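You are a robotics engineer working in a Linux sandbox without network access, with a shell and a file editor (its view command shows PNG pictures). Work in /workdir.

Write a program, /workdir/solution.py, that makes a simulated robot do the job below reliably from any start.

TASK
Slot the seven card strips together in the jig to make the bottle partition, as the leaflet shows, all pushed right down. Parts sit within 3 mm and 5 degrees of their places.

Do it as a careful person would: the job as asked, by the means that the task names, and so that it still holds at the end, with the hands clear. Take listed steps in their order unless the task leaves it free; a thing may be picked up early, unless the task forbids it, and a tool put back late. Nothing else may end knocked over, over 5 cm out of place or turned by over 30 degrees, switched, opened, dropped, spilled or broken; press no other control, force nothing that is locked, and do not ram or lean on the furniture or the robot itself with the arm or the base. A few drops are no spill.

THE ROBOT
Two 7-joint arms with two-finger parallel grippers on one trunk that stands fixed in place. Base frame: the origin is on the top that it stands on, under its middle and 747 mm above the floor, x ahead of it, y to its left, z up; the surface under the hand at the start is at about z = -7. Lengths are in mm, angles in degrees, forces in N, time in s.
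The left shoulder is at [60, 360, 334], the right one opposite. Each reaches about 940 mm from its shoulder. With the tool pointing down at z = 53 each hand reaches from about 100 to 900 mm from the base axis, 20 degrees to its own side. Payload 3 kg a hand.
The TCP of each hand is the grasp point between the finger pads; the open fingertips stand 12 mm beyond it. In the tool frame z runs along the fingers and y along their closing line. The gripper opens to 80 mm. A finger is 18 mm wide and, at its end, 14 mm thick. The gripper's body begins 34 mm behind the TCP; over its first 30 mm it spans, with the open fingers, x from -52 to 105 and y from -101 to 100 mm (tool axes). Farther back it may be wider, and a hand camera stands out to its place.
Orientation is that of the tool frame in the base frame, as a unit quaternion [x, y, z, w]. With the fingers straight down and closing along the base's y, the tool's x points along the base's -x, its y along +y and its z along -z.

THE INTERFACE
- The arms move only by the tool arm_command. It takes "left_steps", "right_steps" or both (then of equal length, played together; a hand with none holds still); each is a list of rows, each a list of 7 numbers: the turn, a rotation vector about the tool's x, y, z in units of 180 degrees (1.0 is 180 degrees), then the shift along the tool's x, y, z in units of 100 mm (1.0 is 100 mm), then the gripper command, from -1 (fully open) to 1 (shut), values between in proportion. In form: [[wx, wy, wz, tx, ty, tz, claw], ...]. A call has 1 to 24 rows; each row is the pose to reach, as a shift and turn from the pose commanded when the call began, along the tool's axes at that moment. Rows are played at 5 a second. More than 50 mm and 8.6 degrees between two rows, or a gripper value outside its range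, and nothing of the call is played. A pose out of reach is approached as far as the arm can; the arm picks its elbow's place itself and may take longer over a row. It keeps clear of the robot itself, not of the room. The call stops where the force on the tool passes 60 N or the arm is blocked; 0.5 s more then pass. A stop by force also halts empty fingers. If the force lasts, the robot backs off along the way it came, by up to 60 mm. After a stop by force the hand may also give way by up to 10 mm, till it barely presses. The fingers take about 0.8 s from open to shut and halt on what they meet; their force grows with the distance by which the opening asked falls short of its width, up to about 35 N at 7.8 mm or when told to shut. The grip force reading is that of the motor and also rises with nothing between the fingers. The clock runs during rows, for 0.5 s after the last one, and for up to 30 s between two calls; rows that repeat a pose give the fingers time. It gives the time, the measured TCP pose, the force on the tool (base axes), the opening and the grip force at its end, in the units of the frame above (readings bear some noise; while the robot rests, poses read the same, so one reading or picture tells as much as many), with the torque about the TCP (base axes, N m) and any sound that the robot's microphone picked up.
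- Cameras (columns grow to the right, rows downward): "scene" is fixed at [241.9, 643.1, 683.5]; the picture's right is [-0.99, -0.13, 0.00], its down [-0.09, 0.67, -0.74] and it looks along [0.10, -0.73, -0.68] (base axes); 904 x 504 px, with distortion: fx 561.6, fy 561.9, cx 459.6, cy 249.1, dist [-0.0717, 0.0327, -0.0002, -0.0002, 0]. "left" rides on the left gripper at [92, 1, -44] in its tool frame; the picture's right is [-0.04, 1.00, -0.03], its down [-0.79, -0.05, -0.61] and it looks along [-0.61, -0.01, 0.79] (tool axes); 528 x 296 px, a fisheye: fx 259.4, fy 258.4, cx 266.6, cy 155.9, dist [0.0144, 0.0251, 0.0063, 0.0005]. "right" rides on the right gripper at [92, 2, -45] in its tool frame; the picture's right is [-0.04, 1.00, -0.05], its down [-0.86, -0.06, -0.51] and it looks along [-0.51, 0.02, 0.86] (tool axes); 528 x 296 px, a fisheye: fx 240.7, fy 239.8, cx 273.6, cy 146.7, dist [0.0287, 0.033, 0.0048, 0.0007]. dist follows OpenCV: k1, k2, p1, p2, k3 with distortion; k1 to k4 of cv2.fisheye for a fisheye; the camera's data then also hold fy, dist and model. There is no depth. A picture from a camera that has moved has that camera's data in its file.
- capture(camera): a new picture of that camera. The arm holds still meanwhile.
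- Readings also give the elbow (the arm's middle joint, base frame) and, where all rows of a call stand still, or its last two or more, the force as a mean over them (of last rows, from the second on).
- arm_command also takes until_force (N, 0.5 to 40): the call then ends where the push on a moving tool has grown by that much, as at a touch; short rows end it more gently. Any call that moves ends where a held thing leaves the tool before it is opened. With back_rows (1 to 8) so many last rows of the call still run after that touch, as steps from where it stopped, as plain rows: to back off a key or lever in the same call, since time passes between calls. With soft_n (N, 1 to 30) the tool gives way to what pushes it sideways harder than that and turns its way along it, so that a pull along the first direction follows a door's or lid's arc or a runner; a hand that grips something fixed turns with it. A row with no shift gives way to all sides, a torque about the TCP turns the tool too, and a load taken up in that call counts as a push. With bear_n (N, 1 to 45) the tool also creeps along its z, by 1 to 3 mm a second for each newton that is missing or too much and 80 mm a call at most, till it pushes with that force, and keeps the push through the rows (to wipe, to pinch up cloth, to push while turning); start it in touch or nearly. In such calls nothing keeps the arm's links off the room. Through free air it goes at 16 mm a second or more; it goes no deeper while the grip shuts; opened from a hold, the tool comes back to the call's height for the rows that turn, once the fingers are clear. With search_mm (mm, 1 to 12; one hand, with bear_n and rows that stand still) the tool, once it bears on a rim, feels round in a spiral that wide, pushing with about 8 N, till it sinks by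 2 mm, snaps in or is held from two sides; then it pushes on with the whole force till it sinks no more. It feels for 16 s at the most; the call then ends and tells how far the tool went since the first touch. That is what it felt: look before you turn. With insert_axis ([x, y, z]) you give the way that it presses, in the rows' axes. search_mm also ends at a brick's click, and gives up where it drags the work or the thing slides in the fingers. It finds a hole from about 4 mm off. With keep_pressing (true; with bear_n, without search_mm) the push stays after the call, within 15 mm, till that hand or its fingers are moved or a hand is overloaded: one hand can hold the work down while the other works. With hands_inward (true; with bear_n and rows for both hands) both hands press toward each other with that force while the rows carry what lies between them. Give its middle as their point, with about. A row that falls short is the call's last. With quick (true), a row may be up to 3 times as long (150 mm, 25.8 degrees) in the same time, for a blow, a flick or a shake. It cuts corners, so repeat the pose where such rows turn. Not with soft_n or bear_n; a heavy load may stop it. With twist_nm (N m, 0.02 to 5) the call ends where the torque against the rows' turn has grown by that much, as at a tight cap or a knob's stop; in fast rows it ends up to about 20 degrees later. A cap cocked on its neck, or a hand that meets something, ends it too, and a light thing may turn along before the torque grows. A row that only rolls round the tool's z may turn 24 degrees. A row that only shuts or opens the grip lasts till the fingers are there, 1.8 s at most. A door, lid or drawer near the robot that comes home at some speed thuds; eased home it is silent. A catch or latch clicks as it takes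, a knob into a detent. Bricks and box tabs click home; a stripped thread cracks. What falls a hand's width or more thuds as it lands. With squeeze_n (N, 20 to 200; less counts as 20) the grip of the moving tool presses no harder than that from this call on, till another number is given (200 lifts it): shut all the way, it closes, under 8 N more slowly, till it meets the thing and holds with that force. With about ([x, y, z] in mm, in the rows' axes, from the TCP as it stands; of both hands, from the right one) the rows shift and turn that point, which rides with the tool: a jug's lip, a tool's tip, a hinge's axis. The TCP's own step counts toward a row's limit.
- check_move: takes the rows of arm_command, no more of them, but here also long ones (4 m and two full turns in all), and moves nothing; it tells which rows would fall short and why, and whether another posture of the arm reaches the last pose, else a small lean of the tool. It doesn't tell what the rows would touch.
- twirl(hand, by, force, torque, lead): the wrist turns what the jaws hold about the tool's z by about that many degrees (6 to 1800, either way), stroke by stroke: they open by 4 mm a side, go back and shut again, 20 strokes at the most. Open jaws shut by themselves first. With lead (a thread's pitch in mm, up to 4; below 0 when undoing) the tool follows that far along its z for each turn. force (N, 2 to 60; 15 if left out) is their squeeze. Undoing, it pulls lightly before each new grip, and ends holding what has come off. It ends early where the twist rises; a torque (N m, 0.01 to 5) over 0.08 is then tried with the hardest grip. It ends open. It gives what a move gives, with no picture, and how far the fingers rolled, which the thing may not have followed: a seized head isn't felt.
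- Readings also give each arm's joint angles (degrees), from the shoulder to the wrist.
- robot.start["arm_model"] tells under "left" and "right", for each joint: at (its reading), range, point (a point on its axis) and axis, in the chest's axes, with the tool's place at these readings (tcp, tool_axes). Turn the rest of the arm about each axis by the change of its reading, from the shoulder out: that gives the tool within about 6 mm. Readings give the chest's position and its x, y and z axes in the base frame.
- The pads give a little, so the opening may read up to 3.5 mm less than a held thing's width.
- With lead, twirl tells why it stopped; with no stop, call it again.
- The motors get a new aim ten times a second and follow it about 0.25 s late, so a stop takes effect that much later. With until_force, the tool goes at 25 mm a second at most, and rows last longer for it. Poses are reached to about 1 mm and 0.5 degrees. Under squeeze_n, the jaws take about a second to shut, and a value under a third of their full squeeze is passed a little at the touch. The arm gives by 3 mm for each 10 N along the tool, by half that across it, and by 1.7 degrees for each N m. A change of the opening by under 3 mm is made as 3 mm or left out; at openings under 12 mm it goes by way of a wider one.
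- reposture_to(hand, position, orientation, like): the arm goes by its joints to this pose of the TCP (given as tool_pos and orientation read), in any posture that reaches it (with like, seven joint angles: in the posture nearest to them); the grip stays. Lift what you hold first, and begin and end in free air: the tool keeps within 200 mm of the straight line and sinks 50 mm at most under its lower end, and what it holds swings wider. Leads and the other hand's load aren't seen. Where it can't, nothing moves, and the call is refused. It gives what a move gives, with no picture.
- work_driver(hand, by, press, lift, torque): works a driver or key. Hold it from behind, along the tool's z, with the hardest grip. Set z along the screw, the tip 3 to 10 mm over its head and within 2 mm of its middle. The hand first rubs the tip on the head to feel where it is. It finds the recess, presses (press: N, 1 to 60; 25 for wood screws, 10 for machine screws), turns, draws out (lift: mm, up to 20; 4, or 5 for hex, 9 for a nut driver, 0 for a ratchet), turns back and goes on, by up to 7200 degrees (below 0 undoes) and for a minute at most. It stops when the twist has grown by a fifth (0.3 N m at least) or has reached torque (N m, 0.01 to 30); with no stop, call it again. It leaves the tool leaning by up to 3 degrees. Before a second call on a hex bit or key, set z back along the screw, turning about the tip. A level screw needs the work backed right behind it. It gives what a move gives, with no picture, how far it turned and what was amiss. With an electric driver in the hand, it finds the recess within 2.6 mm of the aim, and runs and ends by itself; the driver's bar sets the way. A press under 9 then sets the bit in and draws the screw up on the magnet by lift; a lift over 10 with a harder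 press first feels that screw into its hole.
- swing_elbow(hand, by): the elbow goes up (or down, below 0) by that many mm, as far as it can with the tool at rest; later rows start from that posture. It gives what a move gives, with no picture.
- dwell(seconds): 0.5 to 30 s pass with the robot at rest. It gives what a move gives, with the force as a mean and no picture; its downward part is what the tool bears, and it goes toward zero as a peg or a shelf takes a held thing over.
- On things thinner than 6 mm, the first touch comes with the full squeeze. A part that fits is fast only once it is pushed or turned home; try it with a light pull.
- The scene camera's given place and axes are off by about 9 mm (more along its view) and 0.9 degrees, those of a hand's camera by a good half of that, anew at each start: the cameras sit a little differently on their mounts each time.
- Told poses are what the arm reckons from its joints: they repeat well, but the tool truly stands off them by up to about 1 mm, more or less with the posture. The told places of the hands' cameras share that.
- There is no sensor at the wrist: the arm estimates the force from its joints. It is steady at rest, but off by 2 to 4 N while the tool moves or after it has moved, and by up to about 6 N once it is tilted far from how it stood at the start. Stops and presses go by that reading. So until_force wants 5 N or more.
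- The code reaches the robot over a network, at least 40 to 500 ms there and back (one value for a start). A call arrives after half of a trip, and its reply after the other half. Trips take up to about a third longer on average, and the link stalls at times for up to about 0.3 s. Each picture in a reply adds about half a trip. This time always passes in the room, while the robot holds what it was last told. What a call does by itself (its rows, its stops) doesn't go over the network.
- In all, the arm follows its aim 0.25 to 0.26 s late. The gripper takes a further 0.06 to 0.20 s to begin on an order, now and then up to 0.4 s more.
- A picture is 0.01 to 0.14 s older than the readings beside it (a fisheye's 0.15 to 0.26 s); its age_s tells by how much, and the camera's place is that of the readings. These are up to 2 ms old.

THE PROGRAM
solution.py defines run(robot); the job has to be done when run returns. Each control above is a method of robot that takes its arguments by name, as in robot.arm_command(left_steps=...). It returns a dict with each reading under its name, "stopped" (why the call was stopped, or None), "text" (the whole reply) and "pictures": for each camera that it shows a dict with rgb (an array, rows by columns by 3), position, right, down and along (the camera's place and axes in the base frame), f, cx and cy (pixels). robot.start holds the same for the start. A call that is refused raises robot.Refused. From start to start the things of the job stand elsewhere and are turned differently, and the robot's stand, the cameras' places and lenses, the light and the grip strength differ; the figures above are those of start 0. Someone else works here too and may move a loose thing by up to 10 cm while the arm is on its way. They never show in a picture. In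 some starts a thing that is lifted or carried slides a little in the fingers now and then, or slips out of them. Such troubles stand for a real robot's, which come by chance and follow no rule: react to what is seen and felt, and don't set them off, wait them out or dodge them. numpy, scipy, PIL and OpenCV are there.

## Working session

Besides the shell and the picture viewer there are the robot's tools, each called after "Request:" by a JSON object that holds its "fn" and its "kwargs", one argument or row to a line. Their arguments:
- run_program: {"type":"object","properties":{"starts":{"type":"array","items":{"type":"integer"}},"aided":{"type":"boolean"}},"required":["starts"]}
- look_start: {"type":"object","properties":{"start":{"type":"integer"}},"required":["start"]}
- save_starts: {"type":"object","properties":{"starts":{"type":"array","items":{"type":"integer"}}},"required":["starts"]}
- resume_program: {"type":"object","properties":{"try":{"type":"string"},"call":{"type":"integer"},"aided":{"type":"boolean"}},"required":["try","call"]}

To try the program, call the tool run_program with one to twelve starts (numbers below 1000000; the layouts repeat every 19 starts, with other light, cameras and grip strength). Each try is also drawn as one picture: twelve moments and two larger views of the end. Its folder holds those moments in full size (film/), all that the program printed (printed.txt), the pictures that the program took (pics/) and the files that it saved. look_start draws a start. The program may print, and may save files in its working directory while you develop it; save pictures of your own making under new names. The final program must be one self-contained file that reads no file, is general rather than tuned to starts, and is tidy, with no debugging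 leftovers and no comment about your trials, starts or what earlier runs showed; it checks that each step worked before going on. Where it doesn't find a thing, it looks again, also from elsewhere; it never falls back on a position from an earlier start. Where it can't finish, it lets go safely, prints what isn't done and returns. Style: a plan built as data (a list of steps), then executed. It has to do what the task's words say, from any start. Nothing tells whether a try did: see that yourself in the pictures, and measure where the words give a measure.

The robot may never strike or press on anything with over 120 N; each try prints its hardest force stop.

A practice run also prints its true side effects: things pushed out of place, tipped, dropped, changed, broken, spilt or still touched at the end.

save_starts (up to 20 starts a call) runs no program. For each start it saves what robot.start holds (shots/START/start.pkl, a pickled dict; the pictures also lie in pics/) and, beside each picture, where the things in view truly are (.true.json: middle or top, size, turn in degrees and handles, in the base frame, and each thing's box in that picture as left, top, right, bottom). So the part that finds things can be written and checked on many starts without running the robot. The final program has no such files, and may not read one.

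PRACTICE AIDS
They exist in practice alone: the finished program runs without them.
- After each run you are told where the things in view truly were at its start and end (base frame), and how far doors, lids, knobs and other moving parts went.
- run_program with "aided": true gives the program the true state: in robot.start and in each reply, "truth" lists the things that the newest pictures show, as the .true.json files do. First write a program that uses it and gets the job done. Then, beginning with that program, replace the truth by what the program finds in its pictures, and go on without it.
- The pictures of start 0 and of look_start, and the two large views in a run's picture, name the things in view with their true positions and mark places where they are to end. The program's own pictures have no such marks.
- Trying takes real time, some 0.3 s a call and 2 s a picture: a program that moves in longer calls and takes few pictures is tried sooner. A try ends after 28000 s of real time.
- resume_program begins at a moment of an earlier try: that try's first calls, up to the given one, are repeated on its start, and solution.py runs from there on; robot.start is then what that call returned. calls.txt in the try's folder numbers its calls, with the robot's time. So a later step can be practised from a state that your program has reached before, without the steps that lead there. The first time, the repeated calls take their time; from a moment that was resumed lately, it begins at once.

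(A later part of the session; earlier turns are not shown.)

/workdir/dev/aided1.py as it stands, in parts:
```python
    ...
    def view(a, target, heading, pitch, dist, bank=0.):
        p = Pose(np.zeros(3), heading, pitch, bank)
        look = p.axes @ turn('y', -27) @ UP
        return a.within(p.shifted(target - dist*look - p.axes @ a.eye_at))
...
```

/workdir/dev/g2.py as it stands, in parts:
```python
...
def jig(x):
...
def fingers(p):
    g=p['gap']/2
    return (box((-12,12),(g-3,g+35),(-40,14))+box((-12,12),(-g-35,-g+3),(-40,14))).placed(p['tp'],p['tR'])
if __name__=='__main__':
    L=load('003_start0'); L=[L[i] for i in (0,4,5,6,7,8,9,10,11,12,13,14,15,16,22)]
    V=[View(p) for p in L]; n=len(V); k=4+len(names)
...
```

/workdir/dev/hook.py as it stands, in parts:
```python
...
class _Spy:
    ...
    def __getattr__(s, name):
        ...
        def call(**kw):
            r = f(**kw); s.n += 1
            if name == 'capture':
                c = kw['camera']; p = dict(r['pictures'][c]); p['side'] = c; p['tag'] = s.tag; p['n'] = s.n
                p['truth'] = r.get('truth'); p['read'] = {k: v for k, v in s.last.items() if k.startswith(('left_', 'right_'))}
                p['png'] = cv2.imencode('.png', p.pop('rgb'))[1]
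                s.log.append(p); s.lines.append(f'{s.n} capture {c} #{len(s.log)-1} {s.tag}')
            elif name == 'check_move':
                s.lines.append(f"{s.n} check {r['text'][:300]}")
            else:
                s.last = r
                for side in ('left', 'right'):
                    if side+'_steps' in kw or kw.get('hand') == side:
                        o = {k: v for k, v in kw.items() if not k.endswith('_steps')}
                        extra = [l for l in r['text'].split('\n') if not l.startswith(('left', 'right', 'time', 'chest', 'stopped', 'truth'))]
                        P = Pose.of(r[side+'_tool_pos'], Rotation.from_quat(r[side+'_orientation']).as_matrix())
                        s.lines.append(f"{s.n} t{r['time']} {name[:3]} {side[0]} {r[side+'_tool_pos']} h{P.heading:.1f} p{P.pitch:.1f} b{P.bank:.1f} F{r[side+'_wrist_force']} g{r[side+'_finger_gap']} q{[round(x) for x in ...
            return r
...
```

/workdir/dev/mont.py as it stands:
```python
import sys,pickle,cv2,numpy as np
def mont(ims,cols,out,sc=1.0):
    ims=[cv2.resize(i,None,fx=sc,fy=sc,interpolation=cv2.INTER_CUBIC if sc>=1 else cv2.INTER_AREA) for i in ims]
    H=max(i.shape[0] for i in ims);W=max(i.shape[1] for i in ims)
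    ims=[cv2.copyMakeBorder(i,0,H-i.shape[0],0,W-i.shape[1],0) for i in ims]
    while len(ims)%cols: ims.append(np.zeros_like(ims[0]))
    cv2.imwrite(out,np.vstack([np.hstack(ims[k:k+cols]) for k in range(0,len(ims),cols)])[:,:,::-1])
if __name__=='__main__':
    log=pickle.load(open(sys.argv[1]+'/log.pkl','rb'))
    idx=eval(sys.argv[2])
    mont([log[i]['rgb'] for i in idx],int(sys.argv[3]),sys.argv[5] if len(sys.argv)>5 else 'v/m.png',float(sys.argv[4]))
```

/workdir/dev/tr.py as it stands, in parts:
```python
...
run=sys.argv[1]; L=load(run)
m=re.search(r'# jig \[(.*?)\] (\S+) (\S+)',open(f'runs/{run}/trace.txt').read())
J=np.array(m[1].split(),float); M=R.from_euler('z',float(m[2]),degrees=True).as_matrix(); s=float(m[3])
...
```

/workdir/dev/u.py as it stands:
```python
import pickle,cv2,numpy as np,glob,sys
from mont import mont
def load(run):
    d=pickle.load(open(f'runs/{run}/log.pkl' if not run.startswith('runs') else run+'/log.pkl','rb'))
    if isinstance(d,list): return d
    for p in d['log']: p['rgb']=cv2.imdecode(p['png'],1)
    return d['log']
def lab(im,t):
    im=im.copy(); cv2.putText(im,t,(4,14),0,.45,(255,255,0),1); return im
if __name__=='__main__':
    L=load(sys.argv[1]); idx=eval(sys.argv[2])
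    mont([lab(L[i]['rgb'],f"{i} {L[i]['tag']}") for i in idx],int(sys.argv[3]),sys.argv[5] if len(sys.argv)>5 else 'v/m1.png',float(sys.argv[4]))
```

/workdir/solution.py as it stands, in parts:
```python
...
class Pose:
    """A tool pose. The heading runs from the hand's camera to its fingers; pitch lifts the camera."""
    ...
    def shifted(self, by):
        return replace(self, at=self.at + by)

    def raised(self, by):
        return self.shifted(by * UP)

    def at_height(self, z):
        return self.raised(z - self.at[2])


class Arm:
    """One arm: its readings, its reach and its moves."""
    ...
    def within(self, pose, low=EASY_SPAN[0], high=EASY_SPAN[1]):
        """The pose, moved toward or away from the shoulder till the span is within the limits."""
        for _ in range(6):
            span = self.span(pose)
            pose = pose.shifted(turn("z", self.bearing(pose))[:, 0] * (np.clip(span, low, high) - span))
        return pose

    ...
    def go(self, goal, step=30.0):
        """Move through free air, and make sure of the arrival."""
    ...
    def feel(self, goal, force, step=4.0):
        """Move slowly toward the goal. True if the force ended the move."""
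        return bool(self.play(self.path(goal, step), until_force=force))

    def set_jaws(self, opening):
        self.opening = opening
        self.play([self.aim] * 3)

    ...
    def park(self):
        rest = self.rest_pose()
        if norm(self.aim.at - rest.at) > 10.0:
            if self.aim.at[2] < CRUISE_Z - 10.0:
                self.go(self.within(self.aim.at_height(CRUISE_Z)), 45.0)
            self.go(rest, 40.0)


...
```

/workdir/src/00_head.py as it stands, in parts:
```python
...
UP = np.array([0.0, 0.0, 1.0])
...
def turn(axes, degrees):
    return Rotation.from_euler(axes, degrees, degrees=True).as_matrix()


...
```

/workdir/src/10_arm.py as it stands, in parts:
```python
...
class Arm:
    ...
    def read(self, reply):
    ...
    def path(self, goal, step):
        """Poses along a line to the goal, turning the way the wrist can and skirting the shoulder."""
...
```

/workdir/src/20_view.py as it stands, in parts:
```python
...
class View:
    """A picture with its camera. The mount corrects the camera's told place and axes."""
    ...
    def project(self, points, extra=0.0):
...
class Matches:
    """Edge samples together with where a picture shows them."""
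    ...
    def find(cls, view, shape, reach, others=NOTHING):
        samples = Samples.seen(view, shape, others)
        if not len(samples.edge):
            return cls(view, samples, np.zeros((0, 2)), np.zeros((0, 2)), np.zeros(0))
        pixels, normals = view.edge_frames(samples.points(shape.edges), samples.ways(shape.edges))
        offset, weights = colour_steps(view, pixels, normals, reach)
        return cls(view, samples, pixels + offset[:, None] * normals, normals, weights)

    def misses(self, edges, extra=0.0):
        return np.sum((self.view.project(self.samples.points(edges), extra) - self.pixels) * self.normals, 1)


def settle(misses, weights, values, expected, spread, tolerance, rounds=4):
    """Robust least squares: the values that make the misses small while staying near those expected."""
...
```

View /workdir/v/m1.png

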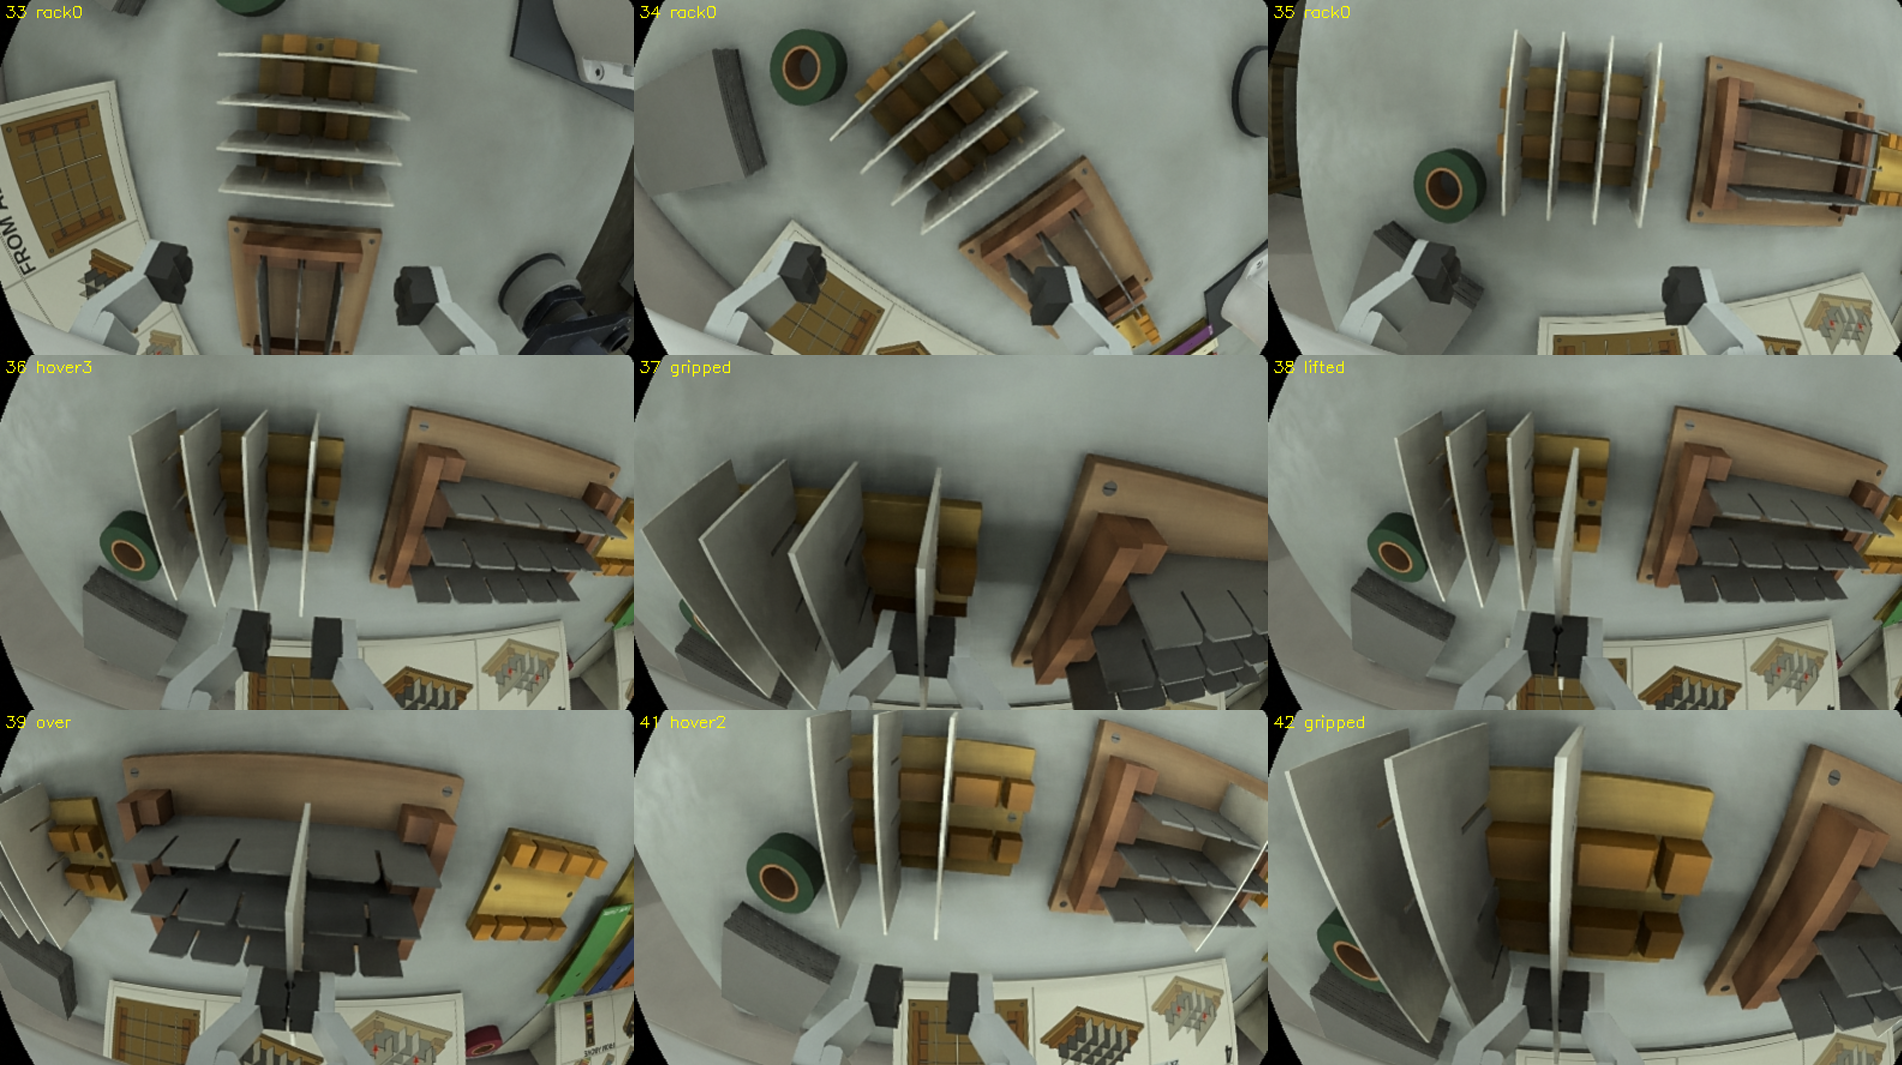

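```bash
cd /workdir && cat dev/e6.py; ls runs/007_start1 runs/007_start1/film; for r in 009 010; do cat runs/${r}_start1/trace.txt | cut -c1-200| head -20; done; cat runs/007_start1/printed.txt | tail -12
```

```text
def run(robot):
    a=Arm(robot,'right'); a.opening=0
    p0=a.aim
    def inhand(tag=''):
        ts=[t for t in robot.capture(camera='right')['truth'] if 'strip' in t['name']]
        t = min(ts, key=lambda t: norm(t['centre']-a.pose.at))
        print(tag,round(a.pose.at[2]-p0.at[2],1),(turn('z', a.pose.heading).T @ (t['centre']-a.pose.at)).round(1),t['tilt'],a.force,a.gap,robot.last['right_grip_force'],robot.last['time'])
    for step in (15,15,30):
        for z in (80,):
            print(a.play(a.path(p0.raised(z),step))); inhand(step)
        a.go(p0.raised(25)); a.feel(p0,25); inhand('down')
        a.set_jaws(16); a.go(p0); a.set_jaws(0); inhand('regrip')
runs/007_start1:
calls.txt
film
film.png
log.pkl
pics
printed.txt
solution.py
trace.txt

runs/007_start1/film:
00_0s.png
01_8s.png
02_27s.png
03_41s.png
04_54s.png
05_75s.png
06_86s.png
07_103s.png
08_117s.png
09_131s.png
10_156s.png
11_167s.png
1 t147.6 arm r [303.5, -125.8, 48.1] h3.2 p0.0 b-0.1 F[-1.6, -2.2, 0.4] g1.8 q[19, 11, 17, 164, -30, 6, 63]   
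2 capture right #0 
3 t148.6 arm r [303.4, -125.7, 50.6] h3.2 p0.0 b-0.1 F[-1.9, -1.8, -0.4] g1.8 q[18, 10, 18, 164, -29, 7, 62]   
4 capture right #1 
5 t149.4 arm r [303.2, -126.0, 53.9] h3.2 p0.0 b-0.1 F[-1.2, -2.0, -1.7] g1.8 q[17, 10, 20, 164, -27, 7, 60]   
6 capture right #2 
7 t150.4 arm r [303.4, -125.8, 58.0] h3.2 p0.0 b-0.1 F[-2.1, -1.5, -1.3] g1.8 q[15, 8, 22, 165, -24, 8, 58]   
8 capture right #3 
9 t151.4 arm r [303.2, -125.5, 62.9] h3.2 p0.0 b-0.1 F[-2.2, -1.3, -0.3] g1.8 q[13, 7, 25, 165, -21, 9, 56]   
10 capture right #4 
11 t152.5 arm r [303.4, -125.8, 67.8] h3.2 p0.0 b-0.1 F[-2.0, -0.3, -1.3] g1.8 q[11, 6, 28, 166, -17, 10, 53]   
12 capture right #5 
13 t153.8 arm r [303.7, -126.7, 77.9] h3.2 p0.0 b-0.1 F[-1.6, -2.2, -0.6] g1.8 q[9, 3, 33, 166, -8, 11, 46]   
14 capture right #6 
15 t155.0 arm r [303.6, -125.6, 88.4] h3.2 p0.0 b-0.1 F[-1.5, -1.3, -0.8] g1.8 q[9, 0, 35, 167, 0, 13, 40]   
16 capture right #7 
17 t156.1 arm r [303.9, -125.6, 98.1] h3.2 p0.0 b-0.1 F[-1.3, -1.5, 0.8] g1.8 q[10, -3, 35, 167, 6, 16, 36]   
18 capture right #8 
19 t157.3 arm r [303.7, -125.9, 108.1] h3.2 p0.0 b-0.1 F[-0.1, -1.4, -0.7] g1.8 q[12, -6, 35, 167, 11, 18, 33]   
20 capture right #9 
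1 t148.6 arm r [303.3, -125.9, 127.8] h3.2 p0.0 b-0.1 F[-1.6, -0.8, -1.0] g1.8 q[13, -11, 35, 167, 17, 23, 29]   
2 capture right #0 
3 t149.8 arm r [303.2, -126.2, 73.0] h3.2 p0.0 b0.0 F[-1.7, -0.5, 1.1] g1.8 q[6, 5, 34, 166, -15, 10, 51]   
4 t151.8 arm r [303.7, -125.7, 48.2] h3.2 p0.0 b-0.1 F[-1.8, -1.0, 1.6] g1.8 q[16, 11, 19, 164, -34, 7, 65] {'until_force': 25}  
5 capture right #1 
6 t153.3 arm r [303.6, -125.7, 48.1] h3.2 p0.0 b-0.1 F[-1.7, -1.0, 1.5] g15.8 q[16, 11, 19, 164, -34, 7, 65]   
7 t154.2 arm r [303.6, -125.7, 48.0] h3.2 p0.0 b-0.1 F[-1.6, -1.0, 1.5] g15.8 q[16, 11, 19, 164, -34, 7, 65]   
8 t155.6 arm r [303.6, -125.7, 48.0] h3.2 p0.0 b-0.1 F[-1.5, -1.1, 1.4] g1.8 q[16, 11, 19, 164, -34, 7, 65]   
9 capture right #2 
10 t157.4 arm r [303.1, -125.5, 127.9] h3.2 p0.0 b-0.1 F[0.9, -1.7, -0.9] g1.8 q[9, -12, 40, 167, 19, 24, 28]   
11 capture right #3 
12 t158.7 arm r [303.3, -125.8, 72.8] h3.2 p0.0 b-0.1 F[-0.4, -3.0, 0.8] g1.8 q[8, 5, 32, 166, -14, 10, 51]   
13 t160.7 arm r [303.7, -125.6, 48.4] h3.2 p0.0 b-0.1 F[0.4, -1.0, 1.6] g1.8 q[17, 11, 18, 164, -32, 7, 64] {'until_force': 25}  
14 capture right #4 
15 t162.1 arm r [303.6, -125.7, 48.2] h3.2 p0.0 b-0.1 F[0.2, -0.9, 1.4] g15.8 q[17, 11, 18, 164, -32, 7, 64]   
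16 t163.1 arm r [303.6, -125.6, 48.2] h3.2 p0.0 b-0.1 F[0.2, -0.9, 1.4] g15.8 q[17, 11, 18, 164, -32, 7, 64]   
17 t164.7 arm r [303.6, -125.6, 48.2] h3.2 p0.0 b-0.1 F[0.2, -1.0, 1.9] g1.8 q[17, 11, 18, 164, -32, 7, 64]   
18 capture right #5 
19 t165.9 arm r [303.5, -126.6, 127.9] h3.2 p0.1 b-0.1 F[-0.3, -2.1, -0.7] g1.8 q[9, -12, 40, 167, 19, 24, 27]   
20 capture right #6 
Traceback (most recent call last):
  File "solution.py", line 314, in run
    _run(spy)
    ~~~~^^^^^
  File "solution.py", line 271, in run
    a.go(p0.raised(80), 15); inhand('lifted')
    ~~~~^^^^^^^^^^^^^^^^^^^
  File "solution.py", line 179, in go
    raise Trouble(f"the {self.side} arm was {stopped}")
<run_path>.Trouble: the right arm was stopped in row 7 (right hand): the held thing left the tool; the commanded pose is now the measured one

real 114 cpu 1
```

View /workdir/runs/007_start1/film.png

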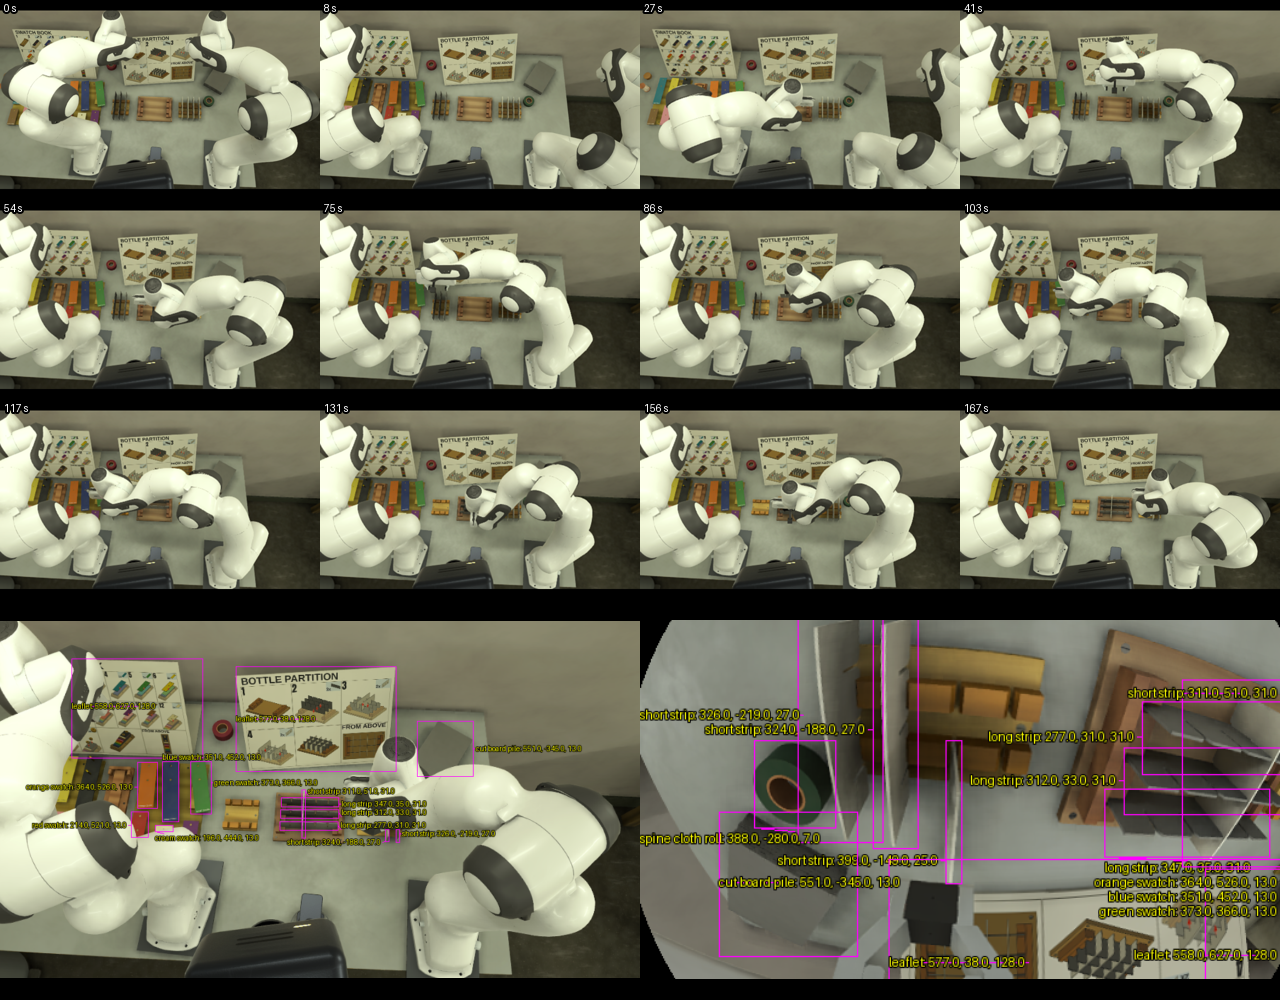

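```bash
cd /workdir && cat > dev/e7.py <<'E'

def run(robot):
    L, R = Arm(robot, 'left'), Arm(robot, 'right')
    for a in (L, R): a.park()
    T = [t for t in robot.capture(camera='scene')['truth'] if 'strip' in t['name']]
    T.sort(key=lambda t: t['centre'][1]); yaw = -13.8
    for a, b, t in ((L, R, T[4]), (R, L, T[3])):
        p0 = Pose(np.array(t['centre'])+[0, 0, 23], yaw)
        a.opening = 16
        a.go(a.within(p0.at_height(350)), 40); a.go(p0.raised(25)); a.feel(p0, 10); a.set_jaws(0)
        a.go(p0.raised(80), 15)
        print([ (x['name'], x['centre']) for x in robot.last.get('truth', []) if 'strip' in x['name']])
        show = Pose(np.array([310, 20, 200.]), 0)
        a.go(show)
        for dist, dz, dx in ((170, 0, 0), (130, -10, 0), (120, -30, 30), (120, -30, -30), (140, 10, 0)):
            p = Pose(np.zeros(3), -90*b.sign, -55)
            p = p.shifted(show.at+[dx, b.sign*dist, dz]-p.axes @ b.eye_at)
            if dist == 170: b.go(p.shifted(np.array([0, b.sign*100, 100])))
            b.go(p); robot.tag = 'face'; robot.capture(camera=b.side)
        b.go(p.shifted(np.array([0, b.sign*100, 100]))); b.park()
        a.go(p0.raised(80)); a.go(p0.raised(30)); a.feel(p0, 10); a.set_jaws(16); a.go(p0.raised(80)); a.park()
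E
cat src/*.py dev/e7.py dev/hook.py > solution.py
```

```text
(no output)
```

Request:
{"fn": "run_program", "kwargs": {
  "starts": [0],
  "aided": true
}}

```text
start 0: the program ran to its end; ended at 29 s after 14 calls; force stops 0; side effects: part long is still touched; picture: runs/011_start0/film.png
truly, at the start (base frame, mm): long strip middle [367.0, 263.0, 29.0], turned -14.0 degrees; long strip middle [359.0, 230.0, 29.0], turned -14.0 degrees; long strip middle [351.0, 197.0, 29.0], turned -14.0 degrees; short strip middle [274.0, -114.0, 29.0], turned -14.0 degrees; short strip middle [266.0, -147.0, 29.0], turned -14.0 degrees; short strip middle [258.0, -179.0, 29.0], turned -14.0 degrees; short strip middle [250.0, -212.0, 29.0], turned -14.0 degrees; leaflet middle [516.0, 14.0, 118.0], turned -107.0 degrees; spine cloth roll middle [293.0, -301.0, 6.0], turned -115.0 degrees; green swatch middle [473.0, 347.0, 12.0], turned -104.0 degrees; spine cloth roll middle [673.0, 253.0, 6.0], turned -106.0 degrees; blue swatch middle [481.0, 424.0, 12.0], turned -104.0 degrees; cut board pile middle [454.0, -457.0, 10.0], turned -16.0 degrees; purple swatch middle [300.0, 384.0, 12.0], turned -115.0 degrees; orange swatch middle [516.0, 502.0, 12.0], turned -106.0 degrees
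truly, at the end (base frame, mm): long strip middle [367.0, 263.0, 29.0], turned -14.0 degrees; long strip middle [359.0, 230.0, 29.0], turned -14.0 degrees; long strip middle [309.0, 23.0, 173.0], turned 0.0 degrees; short strip middle [274.0, -114.0, 29.0], turned -14.0 degrees; short strip middle [266.0, -147.0, 29.0], turned -14.0 degrees; short strip middle [258.0, -179.0, 29.0], turned -14.0 degrees; short strip middle [250.0, -212.0, 29.0], turned -14.0 degrees; leaflet middle [516.0, 14.0, 118.0], turned -107.0 degrees; spine cloth roll middle [293.0, -301.0, 6.0], turned -115.0 degrees; purple swatch middle [300.0, 384.0, 12.0], turned -115.0 degrees; green swatch middle [473.0, 347.0, 12.0], turned -104.0 degrees
[('long strip', [367.0, 263.0, 29.0]), ('long strip', [359.0, 230.0, 29.0]), ('long strip', [351.0, 197.0, 109.0]), ('short strip', [274.0, -114.0, 29.0]), ('short strip', [266.0, -147.0, 29.0]), ('short strip', [258.0, -179.0, 29.0]), ('short strip', [250.0, -212.0, 29.0])]
Traceback (most recent call last):
  File "solution.py", line 458, in run
    _run(spy)
    ~~~~^^^^^
  File "solution.py", line 422, in run
    b.go(p); robot.tag = 'face'; robot.capture(camera=b.side)
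    ~~~~^^^
  File "solution.py", line 182, in go
    raise Trouble(f"the {self.side} arm does not reach {goal.at.round()}")
<run_path>.Trouble: the right arm does not reach [311. -60. 250.]

real 22 cpu 0
```

```bash
cd /workdir && tail -6 runs/011_start0/trace.txt | cut -c1-420
```

```text
9 t18.5 arm l [351.0, 197.4, 132.3] h-13.8 p-0.1 b-0.1 F[-0.8, -0.7, -2.0] g1.2 q[10, -12, 22, 168, 12, 23, 8]   
10 t20.7 arm l [309.9, 20.0, 199.3] h0.2 p0.3 b0.1 F[0.0, -0.1, -0.7] g1.2 q[16, -11, 39, 151, 11, 39, 46]   
11 t24.7 arm r [311.7, -159.6, 350.1] h90.2 p-54.8 b-0.2 F[-1.0, 1.6, -2.0] g80.0 q[72, -92, -69, 174, -42, 46, -35]   
12 t26.5 arm r [312.6, -62.4, 252.8] h89.9 p-55.7 b-0.2 F[-1.7, -6.8, 5.1] g80.0 q[100, -53, -86, 173, -44, -2, -37]   
13 t27.5 arm r [312.4, -62.5, 252.6] h89.9 p-55.6 b-0.3 F[-1.0, -5.7, 4.8] g80.0 q[100, -53, -86, 173, -44, -2, -37]   
14 t28.5 arm r [312.4, -62.5, 252.6] h89.9 p-55.6 b-0.3 F[-1.1, -5.8, 4.9] g80.0 q[100, -53, -86, 173, -44, -2, -37]   
```

View /workdir/runs/011_start0/film.png

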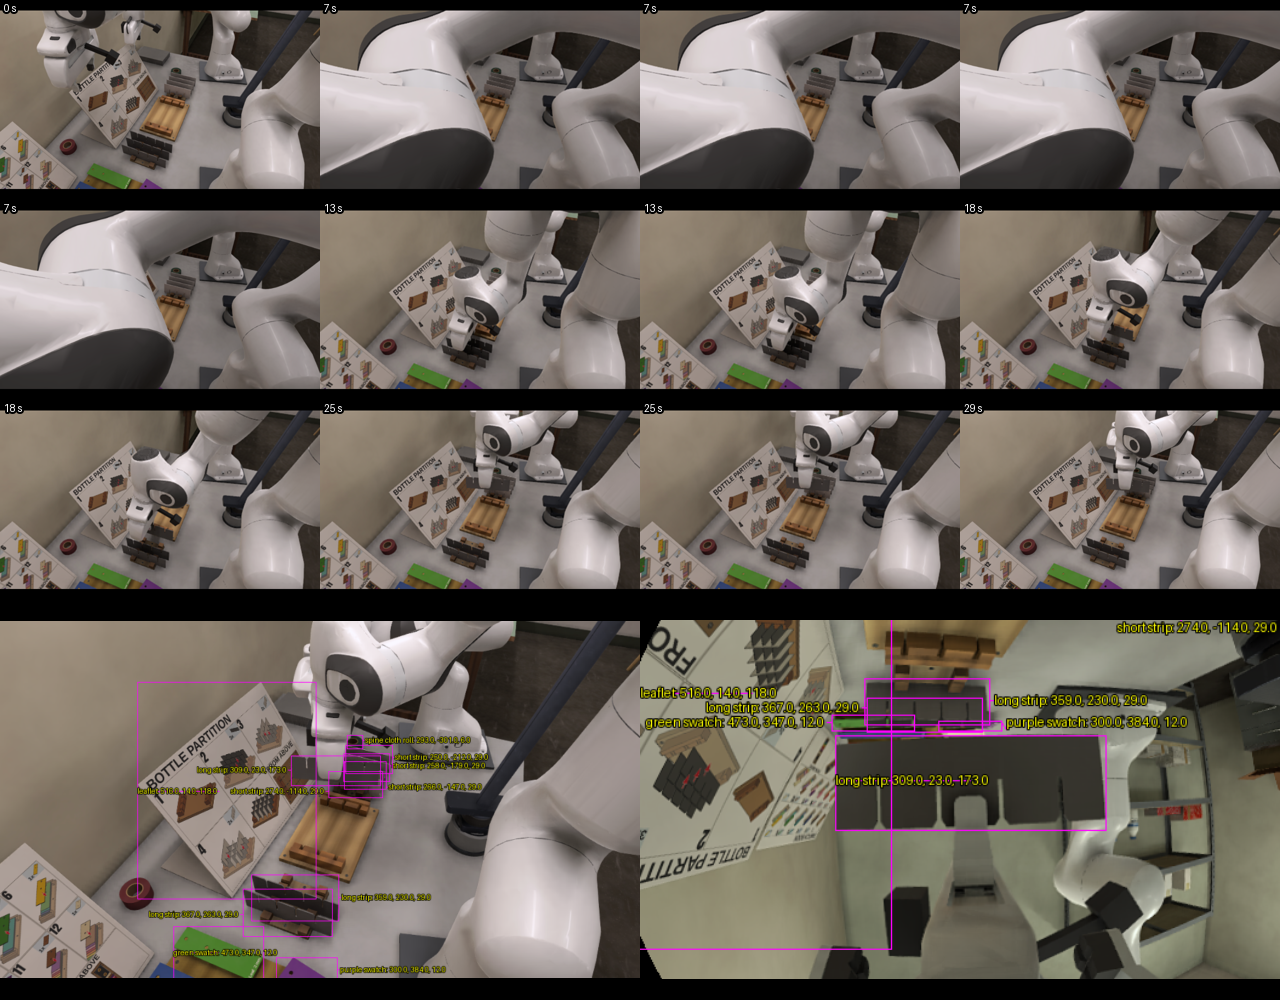

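```bash
cd /workdir && cat > dev/g3.py <<'E'
import sys; sys.path.insert(0,'dev')
from g2 import *
def fit(L,x0j,free=True,verbose=False):
    V=[View(p) for p in L]; n=len(V); k=4+len(names)
    g=np.array([79.5,109.5,11,88.4,100.7,57.8,24.5,72.8,20.4,1.3,4.8,38,1.4,2.4,3.9])*x0j[4]
    x0=np.r_[x0j[:4],g,np.zeros(6+6*n)]; x=x0.copy()
    for it,reach in enumerate((12,10,8,6,4,3,3,2,2,1.5)):
        sp=np.r_[2,2,2,1,np.ones(len(names))*(.01 if it<4 else 1.5),5,5,5,.5,.5,.5,np.tile([.3,.3,.3,.04,.04,.04],n)]
        S=jig(x)
        ex=lambda x,i:x[k:k+6]+x[k+6+6*i:k+12+6*i]
        for i,v in enumerate(V): v.mount=ex(x,i)
        M=[Matches.find(v,S,reach,fingers(p)) for v,p in zip(V,L)]
        def mis(y):
            E=jig(y).edges
            return np.concatenate([m.misses(E,ex(y,i)-m.view.mount) for i,m in enumerate(M)])
        w=np.concatenate([m.weights for m in M])
        x=settle(mis,w,x,x0,sp,reach/2,2)
    print(np.median(np.abs(mis(x))[w>.5]).round(2),x[:4].round(2),x[k:k+6].round(2))
    print(dict(zip(names,(x[4:]/x0j[4]).round(1).tolist())))
    return x,x[k:k+6]
def addtp(p):
    r=p['read']; s=p['side']; p['tp']=np.array(r[s+'_tool_pos']); p['tR']=Rotation.from_quat(r[s+'_orientation']).as_matrix(); p['gap']=r[s+'_finger_gap']; return p
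if __name__=='__main__':
    import re
    out={}
    L=load('003_start0'); out['0r']=fit([L[i] for i in (0,4,5,6,7,8,9,10,11,12,13,14,15,16,22)],[311,36.4,5,-14,1])
    for st in (1,5,18):
        run=f'007_start{st}'; L=load(run)
        m=re.search(r'# jig \[(.*?)\] (\S+) (\S+)',open(f'runs/{run}/trace.txt').read()); print(m[0], [t['size'] for t in L[0]['truth'] if 'strip' in t['name']][::3])
        for side in ('left','right'):
            out[f'{st}{side[0]}']=fit([addtp(p) for p in L if p['tag']=='jig' and p['side']==side],[*map(float,m[1].split()),float(m[2]),float(m[3])])
    pickle.dump(out,open('v/cal.pkl','wb'))
E
time python3 dev/g3.py; python3 -c "
import json
for t in json.load(open('shots/0/pics/000_scene.true.json')) if 0 else []: pass
"; ls shots/0 shots/0/pics; python3 - <<'E'
import json,glob
for n in range(20):
    for f in glob.glob(f'/workdir/shots/{n}/pics/*scene*.true.json'):
        d=json.load(open(f)); d=d if isinstance(d,list) else d.get('things',d)
        print(n,sorted({tuple(t['size']) for t in d if 'strip' in t['name']}))
E
```

```text
0.21 [310.22  35.93   4.14 -13.77] [-0.46 -5.24 -0.89  0.29  0.   -0.23]
{'a': 79.6, 'b': 109.6, 't': 10.4, 'w0': 88.6, 'w1': 100.8, 'c': 57.8, 'hw': 24.6, 'c0': 72.9, 'hc': 20.5, 'wc': 1.2, 'wh': 4.5, 'p': 38.0, 'sw': 1.4, 'cw': 2.4, 'ch': 3.9}
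# jig [312.3  32.8   4.7] 3.0 0.928 [[162.0, 2.0, 52.0], [126.0, 2.0, 52.0], [126.0, 2.0, 52.0]]
0.24 [312.02  32.96   4.21   3.59] [-2.25 -2.95 -5.02 -0.15 -0.41 -0.11]
{'a': 79.6, 'b': 109.8, 't': 12.0, 'w0': 87.6, 'w1': 100.8, 'c': 57.9, 'hw': 24.4, 'c0': 72.9, 'hc': 20.0, 'wc': 2.1, 'wh': 5.7, 'p': 38.0, 'sw': 1.9, 'cw': 1.6, 'ch': 5.6}
0.15 [311.94  32.96   4.55   2.77] [ 5.85  0.65 -7.59 -0.57  0.19 -0.4 ]
{'a': 79.5, 'b': 109.6, 't': 11.3, 'w0': 87.3, 'w1': 100.9, 'c': 57.9, 'hw': 24.2, 'c0': 72.9, 'hc': 20.3, 'wc': 2.5, 'wh': 4.2, 'p': 37.9, 'sw': 1.6, 'cw': 2.2, 'ch': 4.2}
# jig [ 356.3 -393.8    4.2] 13.0 0.993 [[173.0, 2.0, 56.0], [135.0, 2.0, 56.0], [135.0, 2.0, 56.0]]
0.2 [ 355.84 -394.02    3.92   13.26] [ 3.16 -3.04  1.   -0.34 -0.25 -0.04]
{'a': 79.6, 'b': 110.2, 't': 10.8, 'w0': 87.6, 'w1': 101.3, 'c': 57.9, 'hw': 24.3, 'c0': 73.1, 'hc': 20.2, 'wc': 2.2, 'wh': 3.9, 'p': 38.1, 'sw': 1.6, 'cw': 2.1, 'ch': 4.5}
0.15 [ 355.89 -393.53    3.75   13.34] [ 2.84 -3.1   3.09  0.16  0.36 -0.09]
{'a': 79.6, 'b': 109.9, 't': 13.1, 'w0': 87.5, 'w1': 101.1, 'c': 58.1, 'hw': 24.4, 'c0': 73.1, 'hc': 20.2, 'wc': 2.4, 'wh': 4.2, 'p': 38.1, 'sw': 1.4, 'cw': 2.3, 'ch': 4.0}
# jig [272.3  24.9   1.6] -13.0 0.935 [[163.0, 2.0, 52.0], [127.0, 2.0, 52.0], [127.0, 2.0, 52.0]]
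0.17 [272.01  24.53   0.97 -12.82] [ 1.8   0.37 -0.19 -0.04  0.26  0.03]
{'a': 79.6, 'b': 110.1, 't': 12.2, 'w0': 87.5, 'w1': 100.9, 'c': 57.9, 'hw': 24.4, 'c0': 73.0, 'hc': 20.3, 'wc': 2.4, 'wh': 4.2, 'p': 38.0, 'sw': 1.9, 'cw': 1.6, 'ch': 5.0}
0.18 [271.73  24.11   0.81 -12.92] [ 4.5  -1.66 -4.08 -0.16  0.07  0.15]
{'a': 79.6, 'b': 109.7, 't': 11.6, 'w0': 87.5, 'w1': 101.1, 'c': 58.0, 'hw': 24.0, 'c0': 73.0, 'hc': 20.1, 'wc': 2.5, 'wh': 3.8, 'p': 38.0, 'sw': 1.7, 'cw': 1.9, 'ch': 3.5}
shots/0:
pics
start.pkl

shots/0/pics:
000_left.json
000_left.png
000_left.true.json
000_right.json
000_right.png
000_right.true.json
000_scene.json
000_scene.png
000_scene.true.json
0 [(136.0, 2.0, 56.0), (174.0, 2.0, 56.0)]
1 [(126.0, 2.0, 52.0), (162.0, 2.0, 52.0)]
3 [(135.0, 2.0, 56.0), (173.0, 2.0, 56.0)]
4 [(129.0, 2.0, 53.0), (165.0, 2.0, 53.0)]
5 [(135.0, 2.0, 56.0), (173.0, 2.0, 56.0)]
7 [(131.0, 2.0, 54.0), (167.0, 2.0, 54.0)]
8 [(130.0, 2.0, 53.0), (166.0, 2.0, 53.0)]
9 [(133.0, 2.0, 55.0), (170.0, 2.0, 55.0)]
10 [(136.0, 2.0, 56.0), (174.0, 2.0, 56.0)]
12 [(136.0, 2.0, 56.0), (174.0, 2.0, 56.0)]
13 [(127.0, 2.0, 52.0), (162.0, 2.0, 52.0)]
15 [(133.0, 2.0, 55.0), (170.0, 2.0, 55.0)]
16 [(126.0, 2.0, 52.0), (162.0, 2.0, 52.0)]
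18 [(127.0, 2.0, 52.0), (163.0, 2.0, 52.0)]
19 [(136.0, 2.0, 56.0), (174.0, 2.0, 56.0)]
real	0m19.339s
user	0m33.138s
sys	0m0.232s
```

```bash
cd /workdir && cat > dev/g4.py <<'E'
import sys; sys.path.insert(0,'dev')
from g3 import *
cal=pickle.load(open('v/cal.pkl','rb'))
def rect(view,o,ex,ey,xr,yr,res=0.12,grid=5):
    xs=np.arange(xr[0],xr[1],res); ys=np.arange(yr[1],yr[0],-res)
    P=o+xs[None,:,None]*ex+ys[:,None,None]*ey
    px=view.project(P).astype(np.float32)
    im=cv2.remap(view.image,px,None,cv2.INTER_CUBIC)
    im=np.clip(255*(np.maximum(im,0)/np.percentile(im,99))**.7,0,255).astype(np.uint8)
    for x in np.arange(np.ceil(xr[0]/grid)*grid,xr[1],grid):
        for y in np.arange(np.ceil(yr[0]/grid)*grid,yr[1],grid):
            cv2.circle(im,(int((x-xr[0])/res),int((yr[1]-y)/res)),2 if x%(2*grid)==0 and y%(2*grid)==0 else 1,(255,0,0) if x==0 or y==0 else (0,255,0),-1)
    return im
if __name__=='__main__':
    x,m=cal['1r']; M=turn('z',x[3]); s=.928
    L=load('007_start1')
    a=rect(View(L[39],m),x[:3]+M@[-38*s,0,0]-M[:,0],M[:,1]*s,UP*s,(-95,95),(15,62),.1)
    b=rect(View(L[37],m),x[:3]+M@[-38*s,0,0]-M[:,0],M[:,1]*s,UP*s,(-95,95),(15,62),.1)
    x,m=cal['0r']; M=turn('z',x[3]); L=load('003_start0')
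    c=rect(View(L[4],m),np.array([274,-114,1.])+M[:,1],M[:,0],UP,(-95,95),(-8,62),.1)
    mont([a,b,c],1,'v/m1.png')
E
python3 dev/g4.py
```

```text
(no output)
```

View /workdir/v/m1.png

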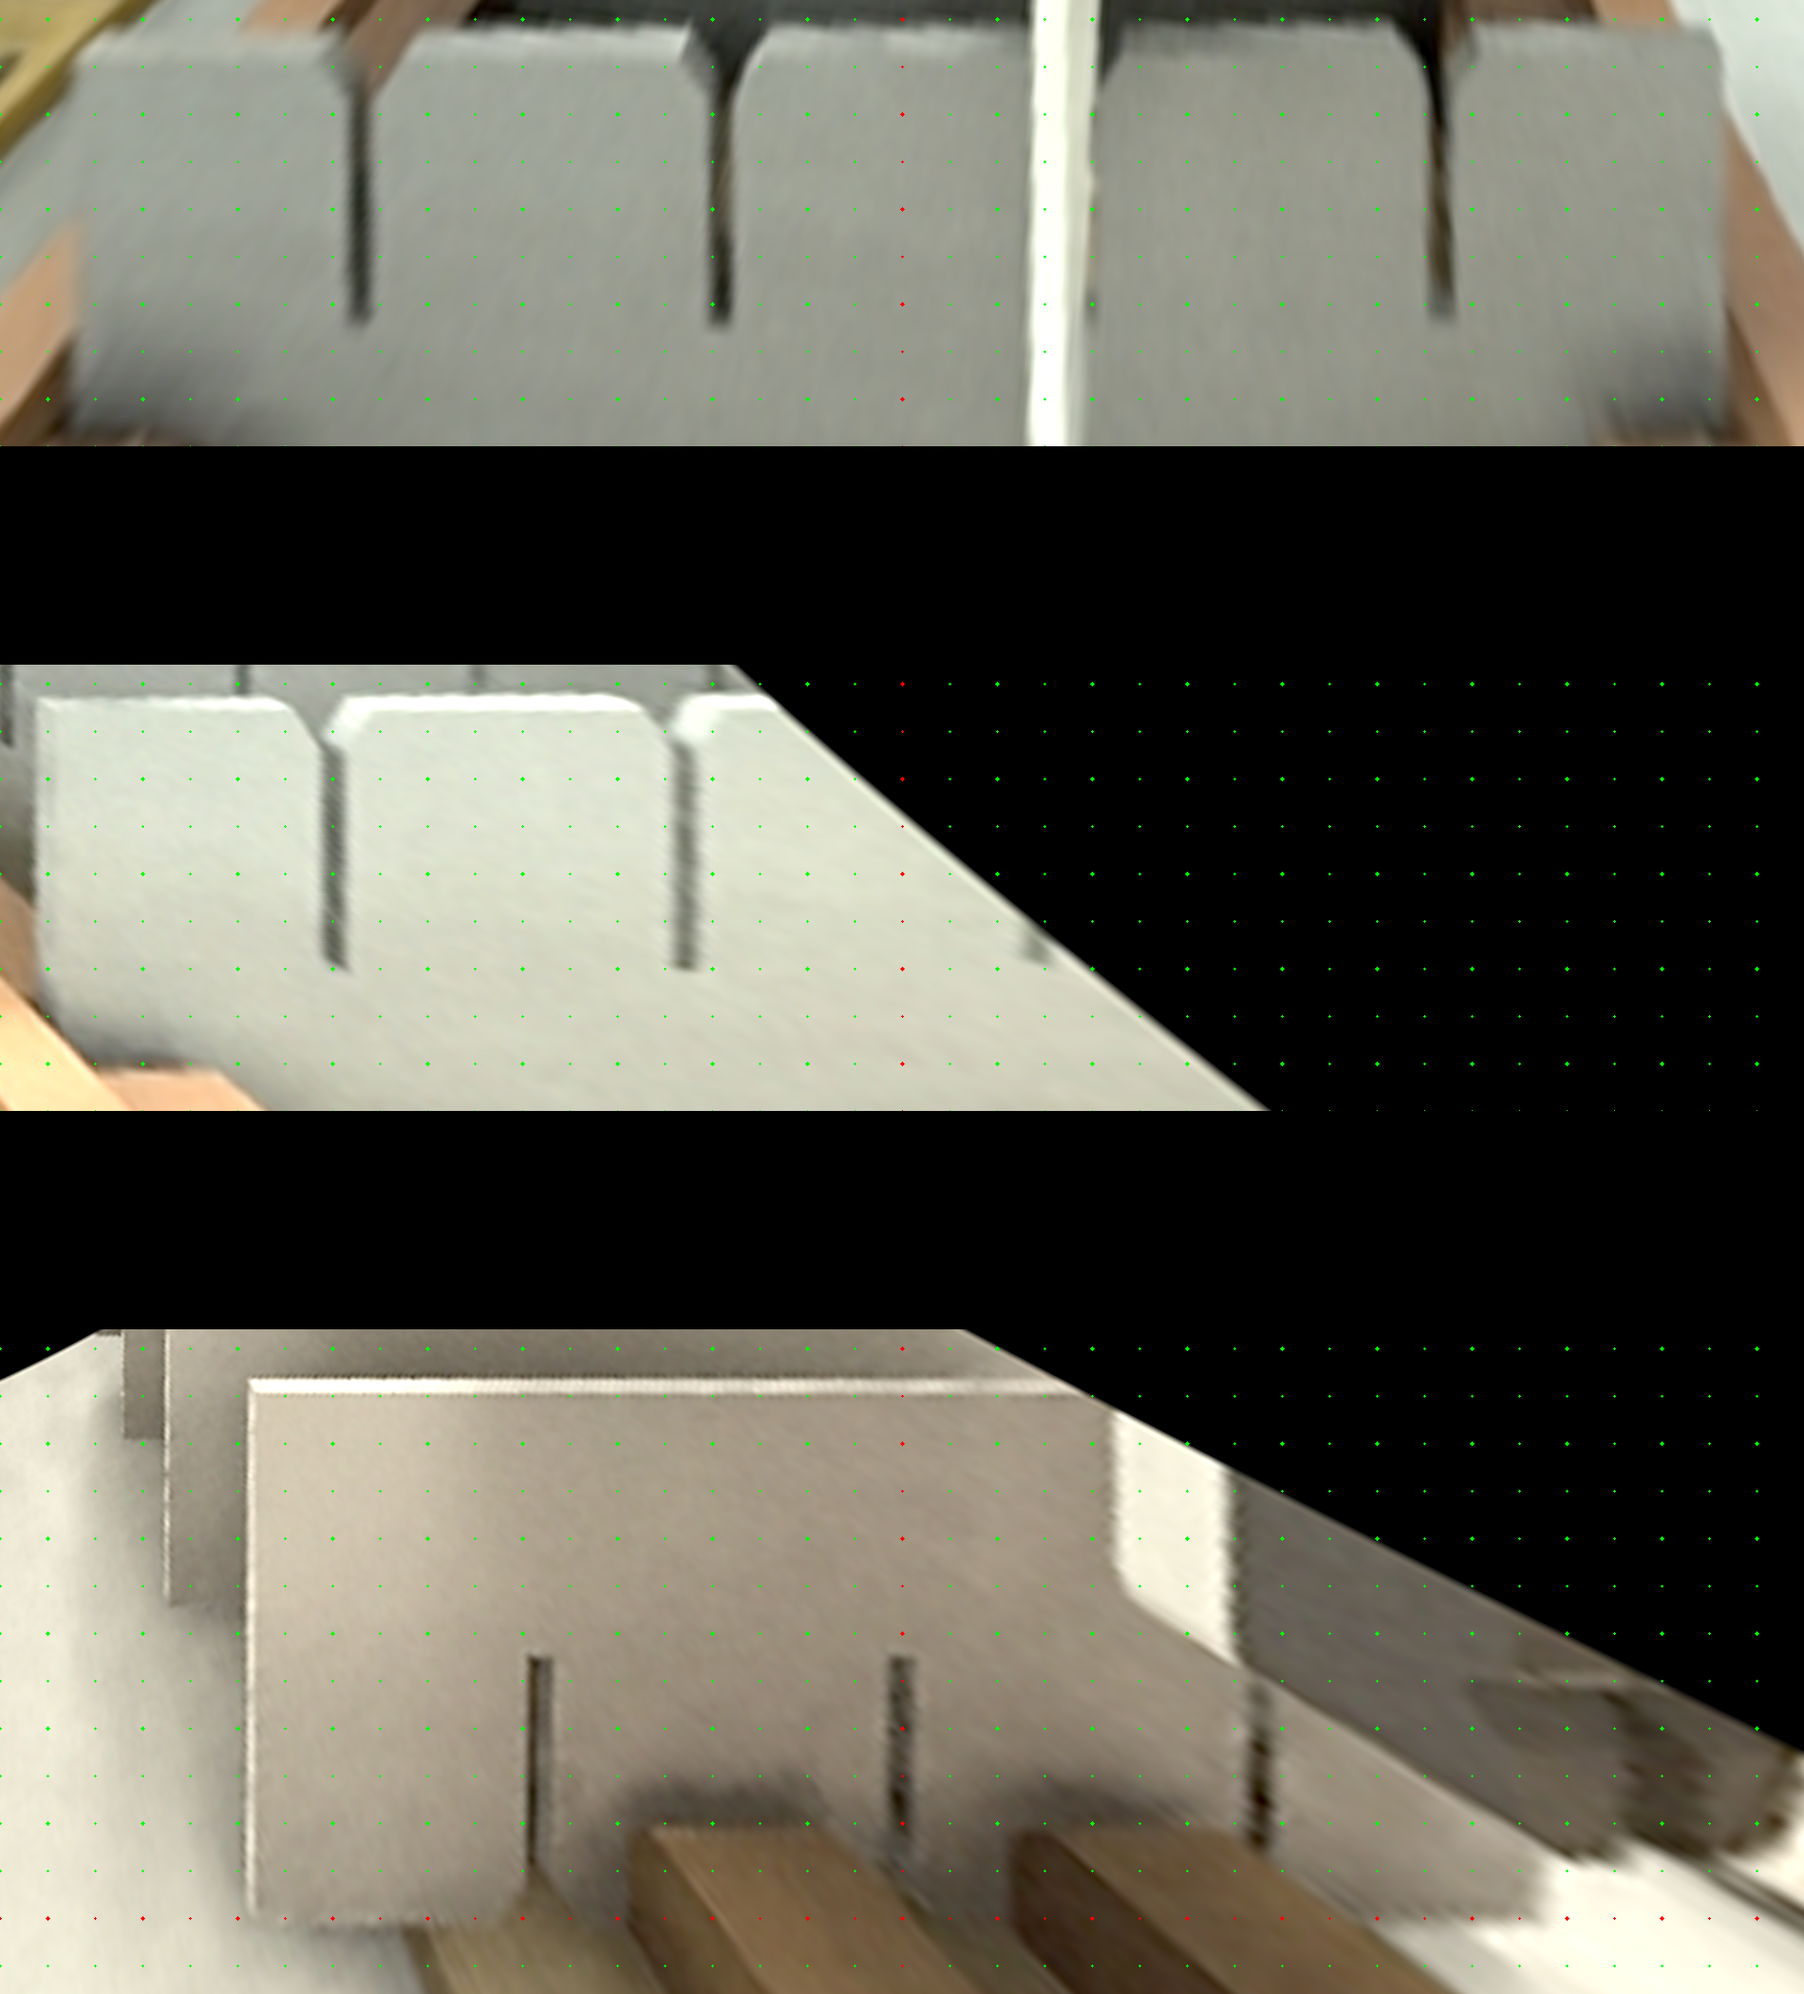

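```bash
cd /workdir && python3 - <<'E'
import sys; sys.path.insert(0,'dev')
from u import *
mont([lab(pickle.load(open(f'shots/{n}/start.pkl','rb'))['pictures']['scene']['rgb'][::2,::2].copy(),str(n)) for n in range(20)],4,'v/m1.png',1)
E
```

```text
(no output)
```

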